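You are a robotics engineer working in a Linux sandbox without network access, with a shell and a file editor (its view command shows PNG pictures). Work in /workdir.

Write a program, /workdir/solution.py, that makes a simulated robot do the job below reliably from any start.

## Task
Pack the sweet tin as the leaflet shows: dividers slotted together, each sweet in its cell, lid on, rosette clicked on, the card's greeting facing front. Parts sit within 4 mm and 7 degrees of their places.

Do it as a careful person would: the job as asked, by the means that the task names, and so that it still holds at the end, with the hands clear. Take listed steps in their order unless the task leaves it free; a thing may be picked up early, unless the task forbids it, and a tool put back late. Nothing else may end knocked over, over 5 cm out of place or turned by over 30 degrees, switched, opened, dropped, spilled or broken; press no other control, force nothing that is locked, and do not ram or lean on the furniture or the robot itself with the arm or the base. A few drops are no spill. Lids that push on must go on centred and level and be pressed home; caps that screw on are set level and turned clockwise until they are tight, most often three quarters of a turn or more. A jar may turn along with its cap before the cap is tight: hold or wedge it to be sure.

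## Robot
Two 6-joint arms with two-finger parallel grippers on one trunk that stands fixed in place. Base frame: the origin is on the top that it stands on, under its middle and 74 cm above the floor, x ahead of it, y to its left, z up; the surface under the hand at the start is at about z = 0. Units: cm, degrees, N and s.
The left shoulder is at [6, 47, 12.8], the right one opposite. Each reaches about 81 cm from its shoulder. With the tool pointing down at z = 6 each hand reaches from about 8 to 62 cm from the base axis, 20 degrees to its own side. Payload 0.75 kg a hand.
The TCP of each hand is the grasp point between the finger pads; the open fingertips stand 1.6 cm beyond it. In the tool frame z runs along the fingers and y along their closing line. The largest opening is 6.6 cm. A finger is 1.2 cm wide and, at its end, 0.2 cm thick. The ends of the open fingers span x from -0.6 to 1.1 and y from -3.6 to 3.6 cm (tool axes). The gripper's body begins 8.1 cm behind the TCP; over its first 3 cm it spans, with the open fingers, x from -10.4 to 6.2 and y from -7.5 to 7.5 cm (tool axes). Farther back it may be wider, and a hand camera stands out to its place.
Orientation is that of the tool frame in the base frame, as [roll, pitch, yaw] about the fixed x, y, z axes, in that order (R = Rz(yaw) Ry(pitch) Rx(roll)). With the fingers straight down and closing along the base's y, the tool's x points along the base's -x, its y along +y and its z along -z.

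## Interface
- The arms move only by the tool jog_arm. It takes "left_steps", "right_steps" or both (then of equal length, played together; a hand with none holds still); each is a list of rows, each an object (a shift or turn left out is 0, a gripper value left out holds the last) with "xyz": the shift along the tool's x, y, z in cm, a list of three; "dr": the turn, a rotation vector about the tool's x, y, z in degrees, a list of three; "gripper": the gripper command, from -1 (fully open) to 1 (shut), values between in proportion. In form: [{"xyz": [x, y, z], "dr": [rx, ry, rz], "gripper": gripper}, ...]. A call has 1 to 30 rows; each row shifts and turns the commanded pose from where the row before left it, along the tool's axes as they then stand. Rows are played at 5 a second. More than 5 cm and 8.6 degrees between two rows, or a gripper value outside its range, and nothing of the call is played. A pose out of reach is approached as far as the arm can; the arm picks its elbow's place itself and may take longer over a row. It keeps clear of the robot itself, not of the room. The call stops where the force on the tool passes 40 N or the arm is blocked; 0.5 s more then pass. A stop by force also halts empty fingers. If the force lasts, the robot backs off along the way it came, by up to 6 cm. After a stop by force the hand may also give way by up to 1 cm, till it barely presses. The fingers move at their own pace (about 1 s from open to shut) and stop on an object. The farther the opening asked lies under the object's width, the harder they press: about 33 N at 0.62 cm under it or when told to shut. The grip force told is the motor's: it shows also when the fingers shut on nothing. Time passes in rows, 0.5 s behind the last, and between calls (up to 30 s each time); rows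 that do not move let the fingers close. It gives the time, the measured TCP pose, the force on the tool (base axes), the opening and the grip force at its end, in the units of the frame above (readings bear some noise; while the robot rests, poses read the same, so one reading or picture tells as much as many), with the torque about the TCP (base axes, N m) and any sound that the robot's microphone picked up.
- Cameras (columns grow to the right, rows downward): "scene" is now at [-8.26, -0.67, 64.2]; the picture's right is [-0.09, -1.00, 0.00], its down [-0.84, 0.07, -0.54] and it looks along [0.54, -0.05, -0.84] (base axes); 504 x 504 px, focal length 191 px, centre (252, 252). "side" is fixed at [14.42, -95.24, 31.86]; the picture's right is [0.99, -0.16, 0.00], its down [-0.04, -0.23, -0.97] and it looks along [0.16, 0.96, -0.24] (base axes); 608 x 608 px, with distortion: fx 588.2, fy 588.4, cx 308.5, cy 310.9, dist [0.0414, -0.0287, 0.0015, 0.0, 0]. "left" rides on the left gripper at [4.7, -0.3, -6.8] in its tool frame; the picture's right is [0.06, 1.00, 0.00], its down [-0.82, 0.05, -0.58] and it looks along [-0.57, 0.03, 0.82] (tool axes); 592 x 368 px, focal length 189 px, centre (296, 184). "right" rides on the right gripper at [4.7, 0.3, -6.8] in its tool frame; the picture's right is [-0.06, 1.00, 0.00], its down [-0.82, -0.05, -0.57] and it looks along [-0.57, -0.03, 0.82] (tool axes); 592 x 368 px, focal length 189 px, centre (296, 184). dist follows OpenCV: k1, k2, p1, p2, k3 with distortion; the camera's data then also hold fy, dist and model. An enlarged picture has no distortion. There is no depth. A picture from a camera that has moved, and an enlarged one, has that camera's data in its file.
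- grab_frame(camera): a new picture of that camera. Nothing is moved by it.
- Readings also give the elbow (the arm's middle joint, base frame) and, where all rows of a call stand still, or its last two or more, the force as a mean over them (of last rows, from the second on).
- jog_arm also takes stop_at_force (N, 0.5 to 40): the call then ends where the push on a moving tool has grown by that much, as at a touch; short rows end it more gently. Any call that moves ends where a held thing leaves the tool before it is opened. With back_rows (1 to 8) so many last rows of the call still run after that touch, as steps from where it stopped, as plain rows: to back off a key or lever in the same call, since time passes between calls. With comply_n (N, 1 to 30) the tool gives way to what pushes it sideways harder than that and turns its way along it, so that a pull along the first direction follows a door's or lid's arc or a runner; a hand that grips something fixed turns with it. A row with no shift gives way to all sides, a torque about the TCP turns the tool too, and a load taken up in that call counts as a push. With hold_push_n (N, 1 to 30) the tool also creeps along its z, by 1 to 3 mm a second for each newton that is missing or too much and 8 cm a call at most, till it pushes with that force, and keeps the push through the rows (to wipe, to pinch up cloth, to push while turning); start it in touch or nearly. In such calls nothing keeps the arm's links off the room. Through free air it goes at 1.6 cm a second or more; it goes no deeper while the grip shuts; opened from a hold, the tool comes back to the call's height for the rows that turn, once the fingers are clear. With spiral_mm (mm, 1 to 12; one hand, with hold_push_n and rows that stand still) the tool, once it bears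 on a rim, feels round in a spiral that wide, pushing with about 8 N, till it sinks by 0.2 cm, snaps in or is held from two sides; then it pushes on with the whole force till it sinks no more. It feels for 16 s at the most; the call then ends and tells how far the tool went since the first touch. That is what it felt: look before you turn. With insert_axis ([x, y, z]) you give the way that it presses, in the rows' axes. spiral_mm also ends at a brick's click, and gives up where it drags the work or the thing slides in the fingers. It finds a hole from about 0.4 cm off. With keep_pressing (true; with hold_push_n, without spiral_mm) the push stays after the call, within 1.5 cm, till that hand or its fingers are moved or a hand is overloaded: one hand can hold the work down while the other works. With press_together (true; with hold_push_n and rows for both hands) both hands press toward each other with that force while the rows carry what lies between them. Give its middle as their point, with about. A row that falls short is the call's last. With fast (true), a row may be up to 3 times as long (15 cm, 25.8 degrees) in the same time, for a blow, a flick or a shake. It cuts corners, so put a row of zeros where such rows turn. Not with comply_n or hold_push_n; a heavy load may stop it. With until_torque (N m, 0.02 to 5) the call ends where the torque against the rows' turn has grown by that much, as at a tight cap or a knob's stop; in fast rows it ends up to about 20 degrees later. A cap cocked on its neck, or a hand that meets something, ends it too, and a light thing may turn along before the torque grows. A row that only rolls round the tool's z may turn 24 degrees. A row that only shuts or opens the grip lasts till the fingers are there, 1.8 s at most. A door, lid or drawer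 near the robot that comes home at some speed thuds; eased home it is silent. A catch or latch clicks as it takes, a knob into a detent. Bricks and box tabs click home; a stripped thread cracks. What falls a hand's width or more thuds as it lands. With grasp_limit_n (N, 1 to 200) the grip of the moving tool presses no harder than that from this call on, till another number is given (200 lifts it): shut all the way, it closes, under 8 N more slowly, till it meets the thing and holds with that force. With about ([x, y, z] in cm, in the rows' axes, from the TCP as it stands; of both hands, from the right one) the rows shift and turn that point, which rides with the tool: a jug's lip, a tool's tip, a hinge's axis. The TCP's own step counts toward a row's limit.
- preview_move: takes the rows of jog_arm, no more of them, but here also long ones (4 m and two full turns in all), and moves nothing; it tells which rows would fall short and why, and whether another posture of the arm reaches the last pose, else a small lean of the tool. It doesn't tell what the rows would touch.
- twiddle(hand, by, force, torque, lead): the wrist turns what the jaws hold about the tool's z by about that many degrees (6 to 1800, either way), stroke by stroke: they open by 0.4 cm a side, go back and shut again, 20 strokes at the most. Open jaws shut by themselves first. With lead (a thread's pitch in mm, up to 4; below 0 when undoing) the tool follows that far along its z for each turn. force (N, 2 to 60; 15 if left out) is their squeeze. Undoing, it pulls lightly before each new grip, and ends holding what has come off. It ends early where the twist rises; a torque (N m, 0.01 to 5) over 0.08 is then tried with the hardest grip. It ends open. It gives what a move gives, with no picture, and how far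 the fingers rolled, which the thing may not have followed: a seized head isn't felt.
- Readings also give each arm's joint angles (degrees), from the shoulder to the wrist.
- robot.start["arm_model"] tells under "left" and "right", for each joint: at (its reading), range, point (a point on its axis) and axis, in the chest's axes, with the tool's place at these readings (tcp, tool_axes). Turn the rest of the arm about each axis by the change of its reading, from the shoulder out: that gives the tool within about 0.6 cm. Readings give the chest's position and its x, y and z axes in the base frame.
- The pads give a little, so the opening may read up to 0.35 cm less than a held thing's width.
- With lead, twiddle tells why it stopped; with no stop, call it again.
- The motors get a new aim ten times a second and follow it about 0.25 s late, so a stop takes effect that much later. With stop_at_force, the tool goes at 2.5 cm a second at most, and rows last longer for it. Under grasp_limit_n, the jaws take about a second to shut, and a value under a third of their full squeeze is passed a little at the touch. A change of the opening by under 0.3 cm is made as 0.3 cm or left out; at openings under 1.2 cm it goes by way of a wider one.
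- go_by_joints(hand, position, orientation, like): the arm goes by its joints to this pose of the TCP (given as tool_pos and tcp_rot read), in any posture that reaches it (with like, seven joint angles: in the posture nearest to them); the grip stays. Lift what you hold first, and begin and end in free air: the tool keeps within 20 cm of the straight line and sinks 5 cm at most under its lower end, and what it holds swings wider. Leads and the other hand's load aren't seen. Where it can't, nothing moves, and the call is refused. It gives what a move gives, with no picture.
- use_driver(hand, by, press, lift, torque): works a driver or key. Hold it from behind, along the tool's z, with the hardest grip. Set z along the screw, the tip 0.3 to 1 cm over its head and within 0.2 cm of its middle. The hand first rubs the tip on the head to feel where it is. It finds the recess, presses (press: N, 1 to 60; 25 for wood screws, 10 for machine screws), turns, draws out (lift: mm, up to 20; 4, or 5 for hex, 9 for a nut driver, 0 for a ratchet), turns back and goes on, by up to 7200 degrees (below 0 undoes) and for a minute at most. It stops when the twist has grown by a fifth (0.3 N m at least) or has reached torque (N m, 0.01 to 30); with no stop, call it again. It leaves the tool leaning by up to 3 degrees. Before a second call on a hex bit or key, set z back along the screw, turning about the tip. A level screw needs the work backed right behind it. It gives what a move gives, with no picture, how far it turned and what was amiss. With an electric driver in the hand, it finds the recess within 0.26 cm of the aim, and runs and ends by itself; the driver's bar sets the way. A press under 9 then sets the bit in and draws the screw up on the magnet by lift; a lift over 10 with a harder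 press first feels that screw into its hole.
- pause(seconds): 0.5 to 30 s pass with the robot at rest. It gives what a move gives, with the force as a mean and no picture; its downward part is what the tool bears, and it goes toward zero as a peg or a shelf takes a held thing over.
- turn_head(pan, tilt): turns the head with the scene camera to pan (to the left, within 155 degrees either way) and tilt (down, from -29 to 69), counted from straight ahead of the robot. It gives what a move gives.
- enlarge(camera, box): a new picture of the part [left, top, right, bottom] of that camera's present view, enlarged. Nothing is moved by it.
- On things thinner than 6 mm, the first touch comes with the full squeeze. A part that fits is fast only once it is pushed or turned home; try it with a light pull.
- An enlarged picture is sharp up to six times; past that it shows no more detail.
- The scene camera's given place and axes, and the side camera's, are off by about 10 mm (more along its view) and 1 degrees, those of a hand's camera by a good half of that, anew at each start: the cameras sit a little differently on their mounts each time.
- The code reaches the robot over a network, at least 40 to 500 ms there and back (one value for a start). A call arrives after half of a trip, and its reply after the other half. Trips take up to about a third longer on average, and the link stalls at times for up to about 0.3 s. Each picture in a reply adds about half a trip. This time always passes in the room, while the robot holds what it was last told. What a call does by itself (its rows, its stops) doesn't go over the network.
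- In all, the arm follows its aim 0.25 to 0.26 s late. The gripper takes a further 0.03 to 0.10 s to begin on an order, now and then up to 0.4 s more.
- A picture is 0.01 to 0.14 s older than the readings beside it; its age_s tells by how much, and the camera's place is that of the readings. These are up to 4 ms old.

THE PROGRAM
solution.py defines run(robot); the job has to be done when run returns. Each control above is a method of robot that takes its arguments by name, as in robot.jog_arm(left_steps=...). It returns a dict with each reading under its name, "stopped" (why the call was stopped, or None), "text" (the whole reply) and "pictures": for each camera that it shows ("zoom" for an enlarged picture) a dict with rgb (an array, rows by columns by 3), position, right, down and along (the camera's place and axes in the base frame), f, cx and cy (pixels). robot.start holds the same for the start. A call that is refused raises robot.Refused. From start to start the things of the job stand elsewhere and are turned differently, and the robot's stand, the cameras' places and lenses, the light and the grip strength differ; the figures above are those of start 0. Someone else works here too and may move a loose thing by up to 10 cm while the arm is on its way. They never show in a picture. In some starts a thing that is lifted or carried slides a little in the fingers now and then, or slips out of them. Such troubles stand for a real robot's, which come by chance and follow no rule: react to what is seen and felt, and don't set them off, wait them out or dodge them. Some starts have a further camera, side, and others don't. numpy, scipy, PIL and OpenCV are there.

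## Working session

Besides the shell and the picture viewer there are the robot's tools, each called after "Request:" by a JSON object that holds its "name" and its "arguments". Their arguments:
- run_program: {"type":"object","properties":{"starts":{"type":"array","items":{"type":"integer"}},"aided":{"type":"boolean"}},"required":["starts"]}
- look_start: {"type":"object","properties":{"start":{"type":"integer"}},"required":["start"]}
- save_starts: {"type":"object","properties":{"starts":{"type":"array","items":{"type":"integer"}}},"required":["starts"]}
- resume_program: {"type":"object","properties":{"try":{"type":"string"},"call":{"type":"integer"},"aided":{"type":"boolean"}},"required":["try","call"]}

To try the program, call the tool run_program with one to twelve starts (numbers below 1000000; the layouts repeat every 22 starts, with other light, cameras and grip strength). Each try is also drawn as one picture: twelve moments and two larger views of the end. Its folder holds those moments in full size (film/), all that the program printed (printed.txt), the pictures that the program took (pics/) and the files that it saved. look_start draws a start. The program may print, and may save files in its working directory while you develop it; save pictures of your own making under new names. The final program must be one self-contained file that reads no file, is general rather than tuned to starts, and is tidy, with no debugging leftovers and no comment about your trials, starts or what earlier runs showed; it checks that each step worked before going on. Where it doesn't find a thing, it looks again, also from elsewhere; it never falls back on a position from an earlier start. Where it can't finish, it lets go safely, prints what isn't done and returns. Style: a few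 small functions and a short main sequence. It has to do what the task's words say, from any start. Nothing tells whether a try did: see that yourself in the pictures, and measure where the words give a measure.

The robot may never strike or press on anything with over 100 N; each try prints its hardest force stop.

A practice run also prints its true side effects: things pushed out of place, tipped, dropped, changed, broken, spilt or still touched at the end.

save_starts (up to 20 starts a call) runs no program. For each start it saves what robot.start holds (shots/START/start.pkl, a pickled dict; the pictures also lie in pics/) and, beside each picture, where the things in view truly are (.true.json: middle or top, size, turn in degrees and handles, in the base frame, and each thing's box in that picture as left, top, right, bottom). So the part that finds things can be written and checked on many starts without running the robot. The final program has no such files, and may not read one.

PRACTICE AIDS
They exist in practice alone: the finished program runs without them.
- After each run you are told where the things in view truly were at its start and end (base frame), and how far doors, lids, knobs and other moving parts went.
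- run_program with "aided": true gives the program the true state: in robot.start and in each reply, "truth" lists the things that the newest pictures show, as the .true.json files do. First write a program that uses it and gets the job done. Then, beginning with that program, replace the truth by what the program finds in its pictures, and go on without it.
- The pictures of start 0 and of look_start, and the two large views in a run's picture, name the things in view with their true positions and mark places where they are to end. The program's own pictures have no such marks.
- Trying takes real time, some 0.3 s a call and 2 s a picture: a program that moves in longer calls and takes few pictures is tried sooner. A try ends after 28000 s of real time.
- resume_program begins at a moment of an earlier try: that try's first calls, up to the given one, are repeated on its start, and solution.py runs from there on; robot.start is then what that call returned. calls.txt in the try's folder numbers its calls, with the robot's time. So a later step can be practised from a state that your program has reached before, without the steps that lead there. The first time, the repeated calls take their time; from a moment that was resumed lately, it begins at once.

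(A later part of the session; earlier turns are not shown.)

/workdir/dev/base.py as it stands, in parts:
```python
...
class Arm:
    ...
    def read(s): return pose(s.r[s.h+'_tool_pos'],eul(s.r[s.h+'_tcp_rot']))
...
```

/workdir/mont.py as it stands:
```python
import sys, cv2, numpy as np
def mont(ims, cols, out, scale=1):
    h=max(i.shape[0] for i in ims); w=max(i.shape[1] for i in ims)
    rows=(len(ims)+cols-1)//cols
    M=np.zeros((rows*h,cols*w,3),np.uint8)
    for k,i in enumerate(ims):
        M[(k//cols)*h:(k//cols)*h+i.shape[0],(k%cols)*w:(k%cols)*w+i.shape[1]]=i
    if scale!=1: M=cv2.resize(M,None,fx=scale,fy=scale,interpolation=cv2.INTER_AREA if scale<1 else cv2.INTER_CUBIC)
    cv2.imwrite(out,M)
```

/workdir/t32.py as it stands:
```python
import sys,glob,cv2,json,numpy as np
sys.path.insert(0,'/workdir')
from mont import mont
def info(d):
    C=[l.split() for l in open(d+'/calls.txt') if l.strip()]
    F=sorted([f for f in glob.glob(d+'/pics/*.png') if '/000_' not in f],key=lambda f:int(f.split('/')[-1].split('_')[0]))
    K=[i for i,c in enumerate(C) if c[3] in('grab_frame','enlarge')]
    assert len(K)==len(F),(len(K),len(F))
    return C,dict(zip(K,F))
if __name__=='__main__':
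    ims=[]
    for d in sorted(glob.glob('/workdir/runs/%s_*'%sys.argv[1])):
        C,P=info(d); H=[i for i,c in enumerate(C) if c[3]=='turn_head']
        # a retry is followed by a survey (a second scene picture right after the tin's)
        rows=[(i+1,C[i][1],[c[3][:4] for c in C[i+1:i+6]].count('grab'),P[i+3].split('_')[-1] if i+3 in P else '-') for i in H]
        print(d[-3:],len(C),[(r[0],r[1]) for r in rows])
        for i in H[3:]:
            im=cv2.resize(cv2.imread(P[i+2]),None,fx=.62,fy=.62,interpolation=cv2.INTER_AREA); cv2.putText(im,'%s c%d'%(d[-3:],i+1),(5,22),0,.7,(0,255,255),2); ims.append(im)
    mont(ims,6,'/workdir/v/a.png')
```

View /workdir/v/a.png

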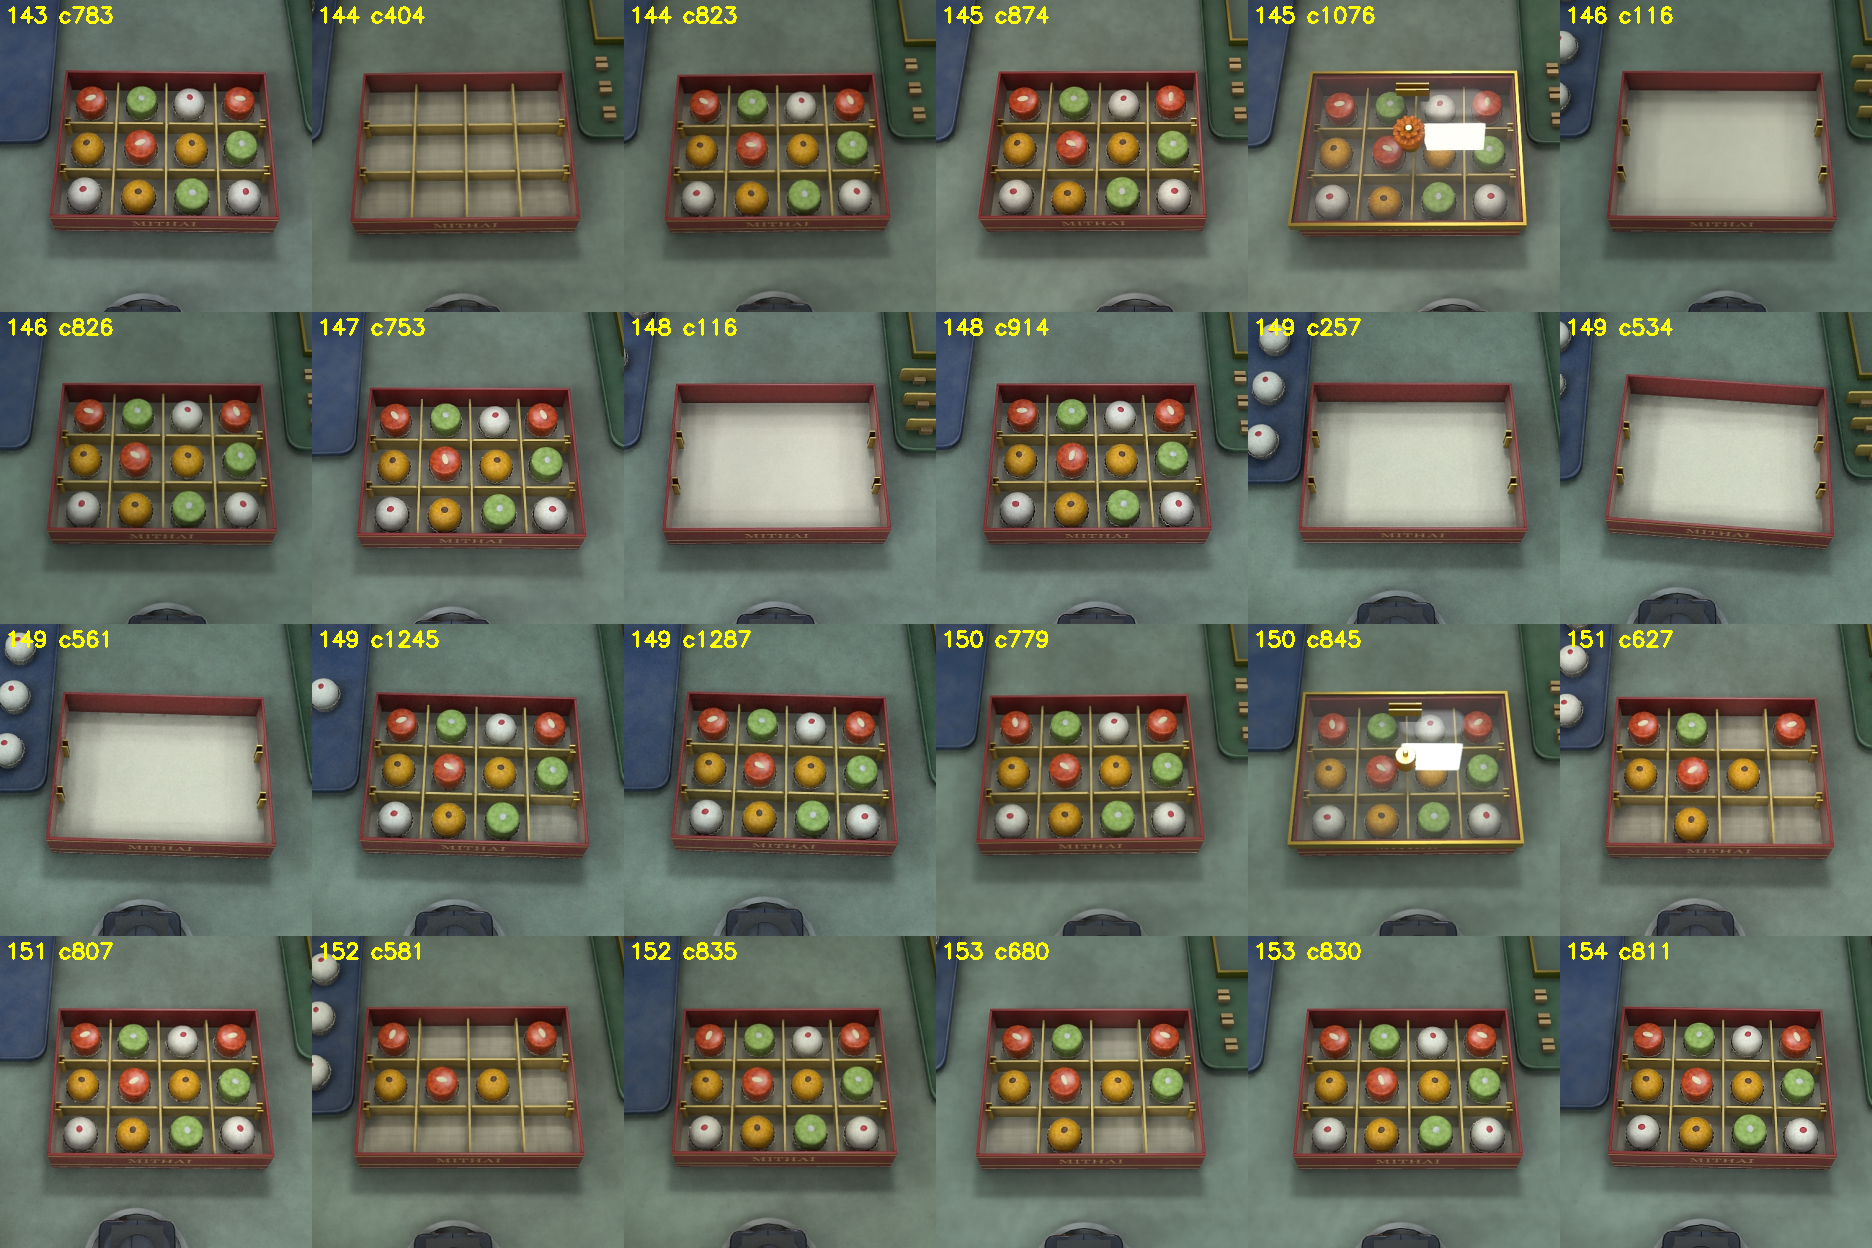

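```bash
cd /workdir; cat > t33.py <<'E'
import sys,glob,cv2
from t32 import info,mont
ims=[]
for s,c in [(144,404),(145,1076),(149,1245),(150,845),(151,627),(152,581),(153,680),(146,34),(148,34)]:
    d='/workdir/runs/055_start%d'%s; C,P=info(d)
    print(s,' '.join('%s:%s'%(x[1],x[3][:4]) for x in C[c-16:c]))
    W=[i for i in P if i<c-1 and C[i][3]=='grab_frame'][-3:]
    for i in W:
        im=cv2.imread(P[i]); im=cv2.resize(im,(592,368)); cv2.putText(im,'%d c%d'%(s,i+1),(5,22),0,.7,(0,255,255),2); ims.append(cv2.resize(im,None,fx=.52,fy=.52,interpolation=cv2.INTER_AREA))
mont(ims,6,'/workdir/v/a.png')
d='/workdir/runs/055_start149'; C,P=info(d); ims=[]
W=[i for i in P if 95<i<620 and C[i][3]=='grab_frame']; print(len(W))
for i in W[:8]+W[8::4]:
    im=cv2.resize(cv2.imread(P[i]),(592,368)); cv2.putText(im,'c%d'%(i+1),(5,22),0,.8,(0,255,255),2); ims.append(cv2.resize(im,None,fx=.52,fy=.52,interpolation=cv2.INTER_AREA))
mont(ims,6,'/workdir/v/b.png')
E
python t33.py
```

```text
144 492.4:enla 494.4:jog_ 494.5:grab 494.6:enla 497.0:jog_ 497.1:grab 497.2:enla 499.3:jog_ 501.6:jog_ 503.9:jog_ 507.1:jog_ 508.3:jog_ 509.3:jog_ 510.2:go_b 513.2:jog_ 514.3:turn
145 1437.2:jog_ 1443.6:jog_ 1443.7:grab 1444.0:enla 1446.4:jog_ 1448.0:jog_ 1449.8:jog_ 1451.4:jog_ 1453.0:jog_ 1454.7:jog_ 1454.7:grab 1455.0:enla 1456.0:go_b 1462.6:jog_ 1467.8:jog_ 1469.0:turn
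149 2057.1:enla 2059.7:jog_ 2061.6:jog_ 2062.1:grab 2062.8:enla 2065.7:jog_ 2066.2:grab 2066.9:enla 2069.5:jog_ 2072.2:jog_ 2074.7:jog_ 2076.2:jog_ 2077.7:jog_ 2078.8:go_b 2082.4:jog_ 2083.8:turn
150 1156.1:enla 1156.3:enla 1156.5:enla 1156.9:enla 1157.2:enla 1159.0:jog_ 1159.2:prev 1159.4:prev 1162.2:jog_ 1162.3:grab 1162.5:enla 1164.0:jog_ 1165.8:jog_ 1166.7:go_b 1169.0:jog_ 1170.1:turn
151 833.5:jog_ 833.6:grab 833.8:enla 836.2:jog_ 837.8:jog_ 839.4:jog_ 841.1:jog_ 841.2:grab 841.4:enla 844.8:jog_ 846.5:jog_ 847.7:jog_ 849.8:jog_ 850.7:go_b 854.9:jog_ 856.0:turn
152 725.6:enla 727.5:jog_ 729.1:jog_ 730.8:jog_ 730.8:grab 731.0:enla 733.6:jog_ 733.6:grab 733.8:enla 736.6:jog_ 739.1:jog_ 740.3:jog_ 742.4:jog_ 743.2:go_b 746.6:jog_ 747.7:turn
153 927.5:prev 927.7:prev 929.4:jog_ 936.1:jog_ 939.0:jog_ 939.2:grab 939.4:enla 941.7:jog_ 943.3:jog_ 943.5:grab 943.7:enla 945.5:jog_ 947.6:jog_ 948.5:go_b 950.9:jog_ 952.1:turn
146 26.9:jog_ 27.4:grab 28.4:prev 31.8:jog_ 32.3:grab 33.2:prev 36.0:jog_ 36.5:grab 38.9:jog_ 41.8:jog_ 42.3:grab 44.4:jog_ 46.1:jog_ 47.3:go_b 51.9:jog_ 53.4:turn
148 18.2:jog_ 18.2:grab 18.5:prev 21.3:jog_ 21.4:grab 21.7:prev 24.1:jog_ 24.2:grab 25.9:jog_ 28.3:jog_ 28.4:grab 29.9:jog_ 31.1:jog_ 32.0:go_b 36.2:jog_ 37.3:turn
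94
```

View /workdir/v/a.png

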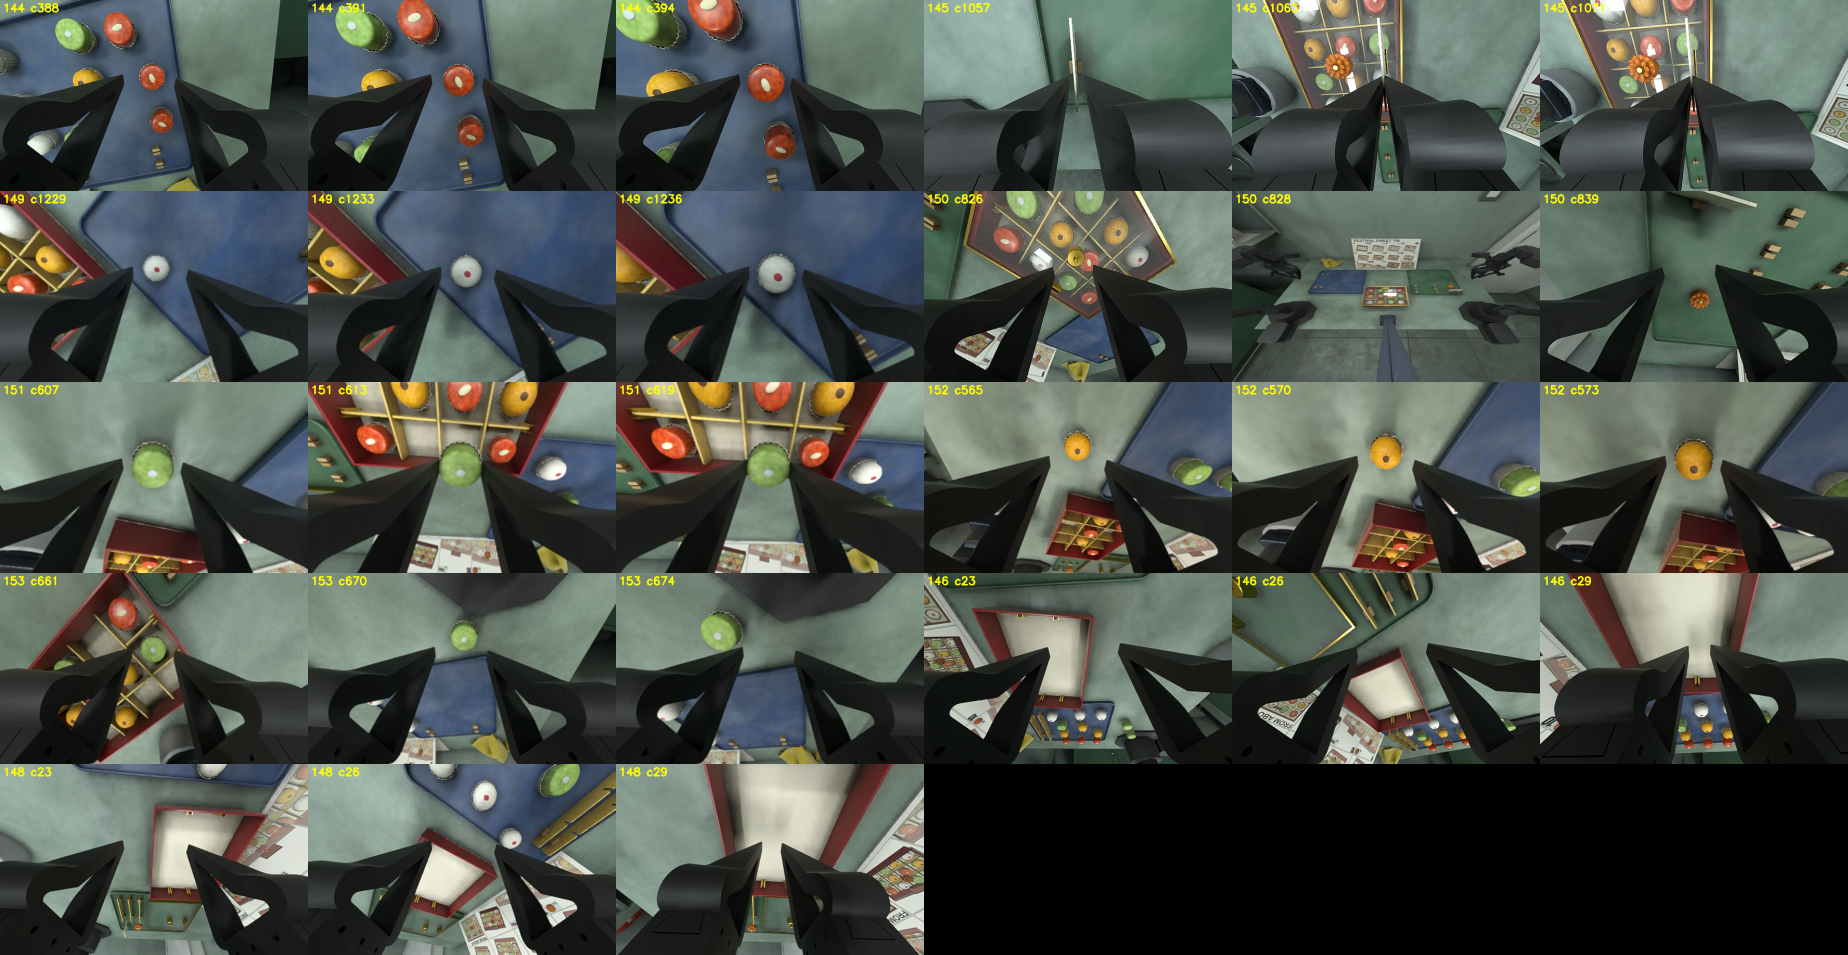

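View /workdir/v/b.png

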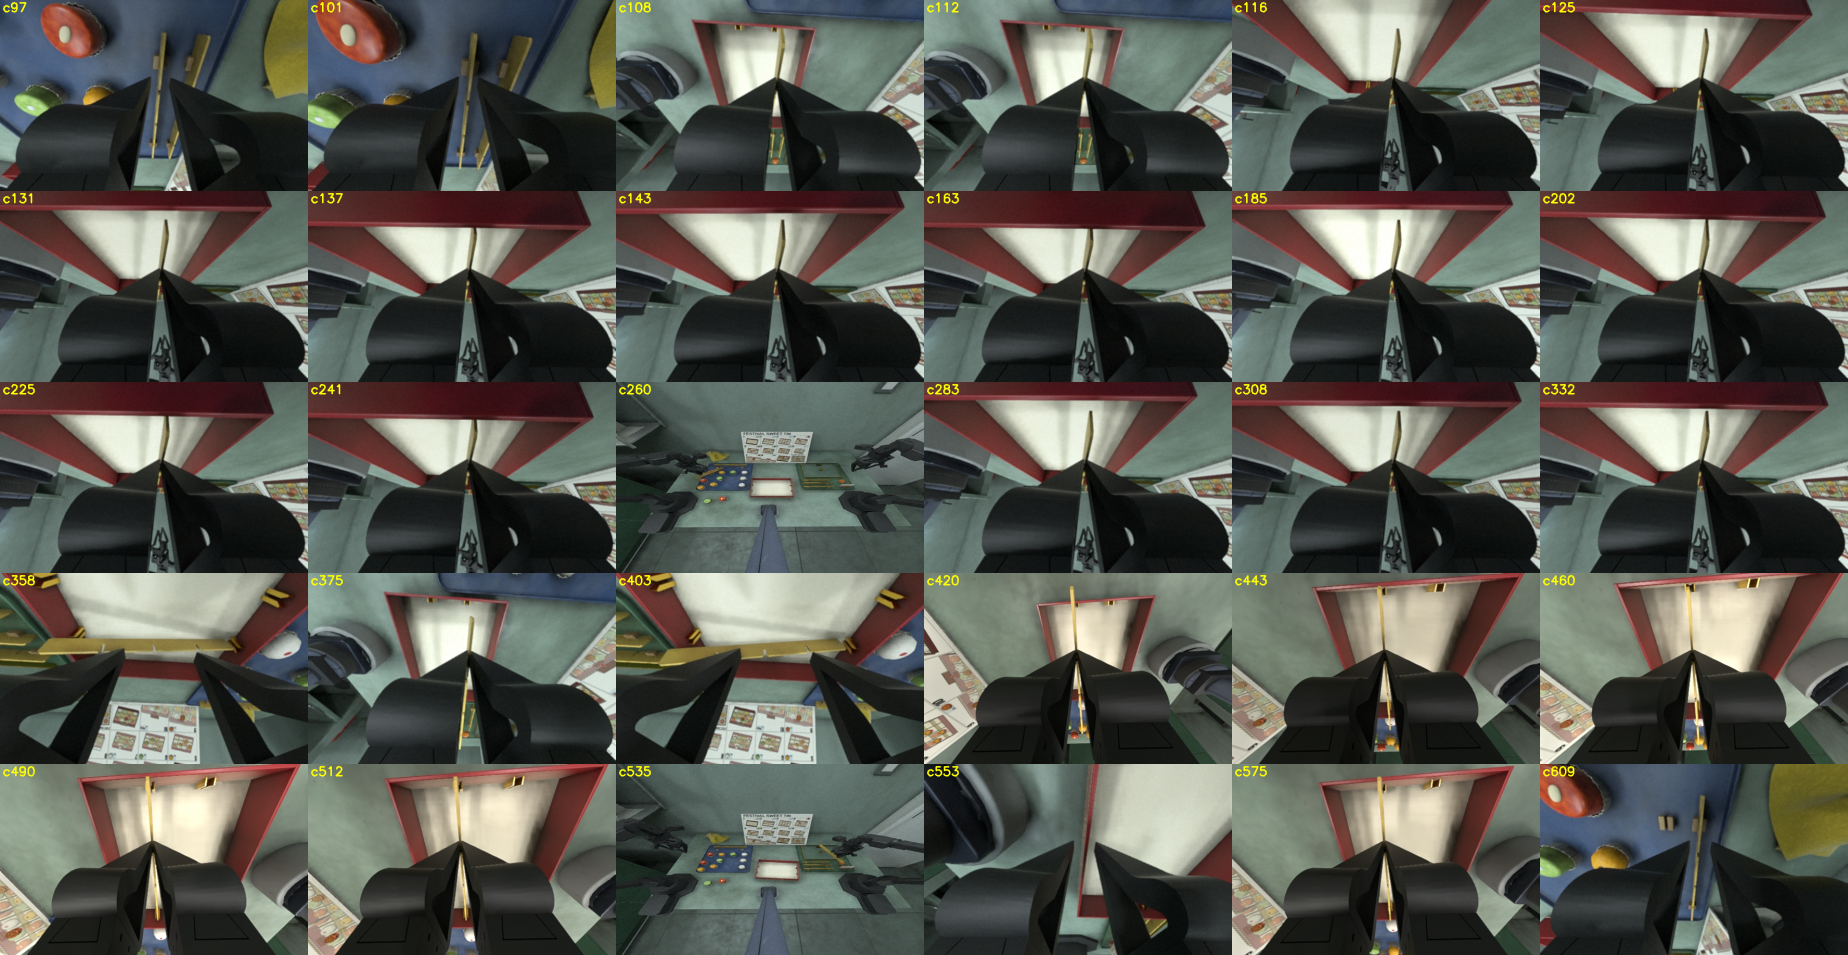

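```bash
cd /workdir && cmp solution.py final_055.py && echo same && wc -l solution.py && python -c "import ast,sys; ast.parse(open('solution.py').read()); print('parses')" && grep -nE "open\(|pickle|imread|imwrite|truth|np\.load|np\.save|TODO|debug|start [0-9]+|trial" solution.py | head -20; grep -n "^import\|^from" solution.py; grep -n "print(" solution.py; tail -70 solution.py
```

```text
same
1699 solution.py
parses
6:from contextlib import suppress
7:from itertools import product
9:import cv2
10:import numpy as np
11:from scipy.spatial.transform import Rotation
529:        inside, around = thing.footprint(apply(pose(rz=-yaw), grid))
642:    def footprint(self, points):
744:    def footprint(self, points):
825:    def footprint(self, points):
910:    def footprint(self, points):
1696:        print('Not done, as %s: %s' % (trouble, ', '.join(thing.name for thing, _ in remaining(bench))))
    raise Trouble('the %s does not sit right' % thing.name)


def recheck(bench):
    """Looks over the filled tin, and takes the sweets off the record that no longer sit in their places."""
    view = bench.locate_tin()
    for sweet, goal in those(Sweet, bench.packed):
        found = Fit([view], sweet, bench.tin @ goal, sweet.rest, 0.8).pose
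        if not (sweet.stands([view], found) and seated(sweet, bench.tin @ goal, found)):
            found = inspect(bench, plan(bench, sweet, [bench.tin @ goal], goal))
            if found is None or not seated(sweet, goal, found):
                bench.packed = [(thing, place) for thing, place in bench.packed if place is not goal]


def put_back(bench):
    """Sets down what a hand still holds where it was taken from."""
    errand = bench.errand
    if errand and errand.arm.load is not None:
        arm, T = errand.arm, errand.source @ inv(errand.arm.load)
        arm.travel(raised(T, 6), 9)
        with suppress(Trouble):
            arm.move(T, 0.6)
        let_go(arm, errand.thing)


def draw_back(bench):
    """Takes both hands up and out of the way; a hand that holds something keeps it."""
    for arm in bench.arms:
        arm.forget()
        if arm.tool[2, 3] < 12:
            if arm.load is None:
                arm.grip(min(arm.opening + 0.8, FULL_OPENING))
            arm.rise(12 - arm.tool[2, 3])
    bench.park()


def persist(bench, step, *details):
    """Does a step; after any trouble, draws back, takes stock and tries again."""
    for go in range(8):
        try:
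            if go:
                draw_back(bench)
            if go and bench.ready:
                with suppress(Trouble):
                    bench.locate_tin()
                bench.survey()
                draw_tin_near(bench)
            return step(bench, *details)
        except (Trouble, ValueError, cv2.error, bench.robot.Refused) as error:
            trouble = error
    raise Trouble(trouble)


def pack(bench, steps):
    for thing, place in remaining(bench, steps):
        persist(bench, install, thing, place)


def run(robot):
    bench = Bench(robot)
    try:
        persist(bench, get_ready)
        pack(bench, FILLING)
        persist(bench, recheck)
        pack(bench, STEPS)
    except Trouble as trouble:
        print('Not done, as %s: %s' % (trouble, ', '.join(thing.name for thing, _ in remaining(bench))))
    for step in (put_back, draw_back, draw_back):
        with suppress(Trouble, robot.Refused):
            step(bench)
```

```bash
cd /workdir && ls -d */ | head -50; ls -dt $(find . -maxdepth 2 -type d -name '*055*') 2>/dev/null | head -20
```

```text
__pycache__/
dev/
pics/
runs/
shots/
src/
src_036/
src_038/
src_049/
src_054/
start0/
v/
./runs/055_start149
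./runs/055_start145
./runs/055_start146
./runs/055_start148
./runs/055_start154
./runs/055_start153
./runs/055_start144
./runs/055_start151
./runs/055_start150
./runs/055_start143
./runs/055_start152
./runs/055_start147
```

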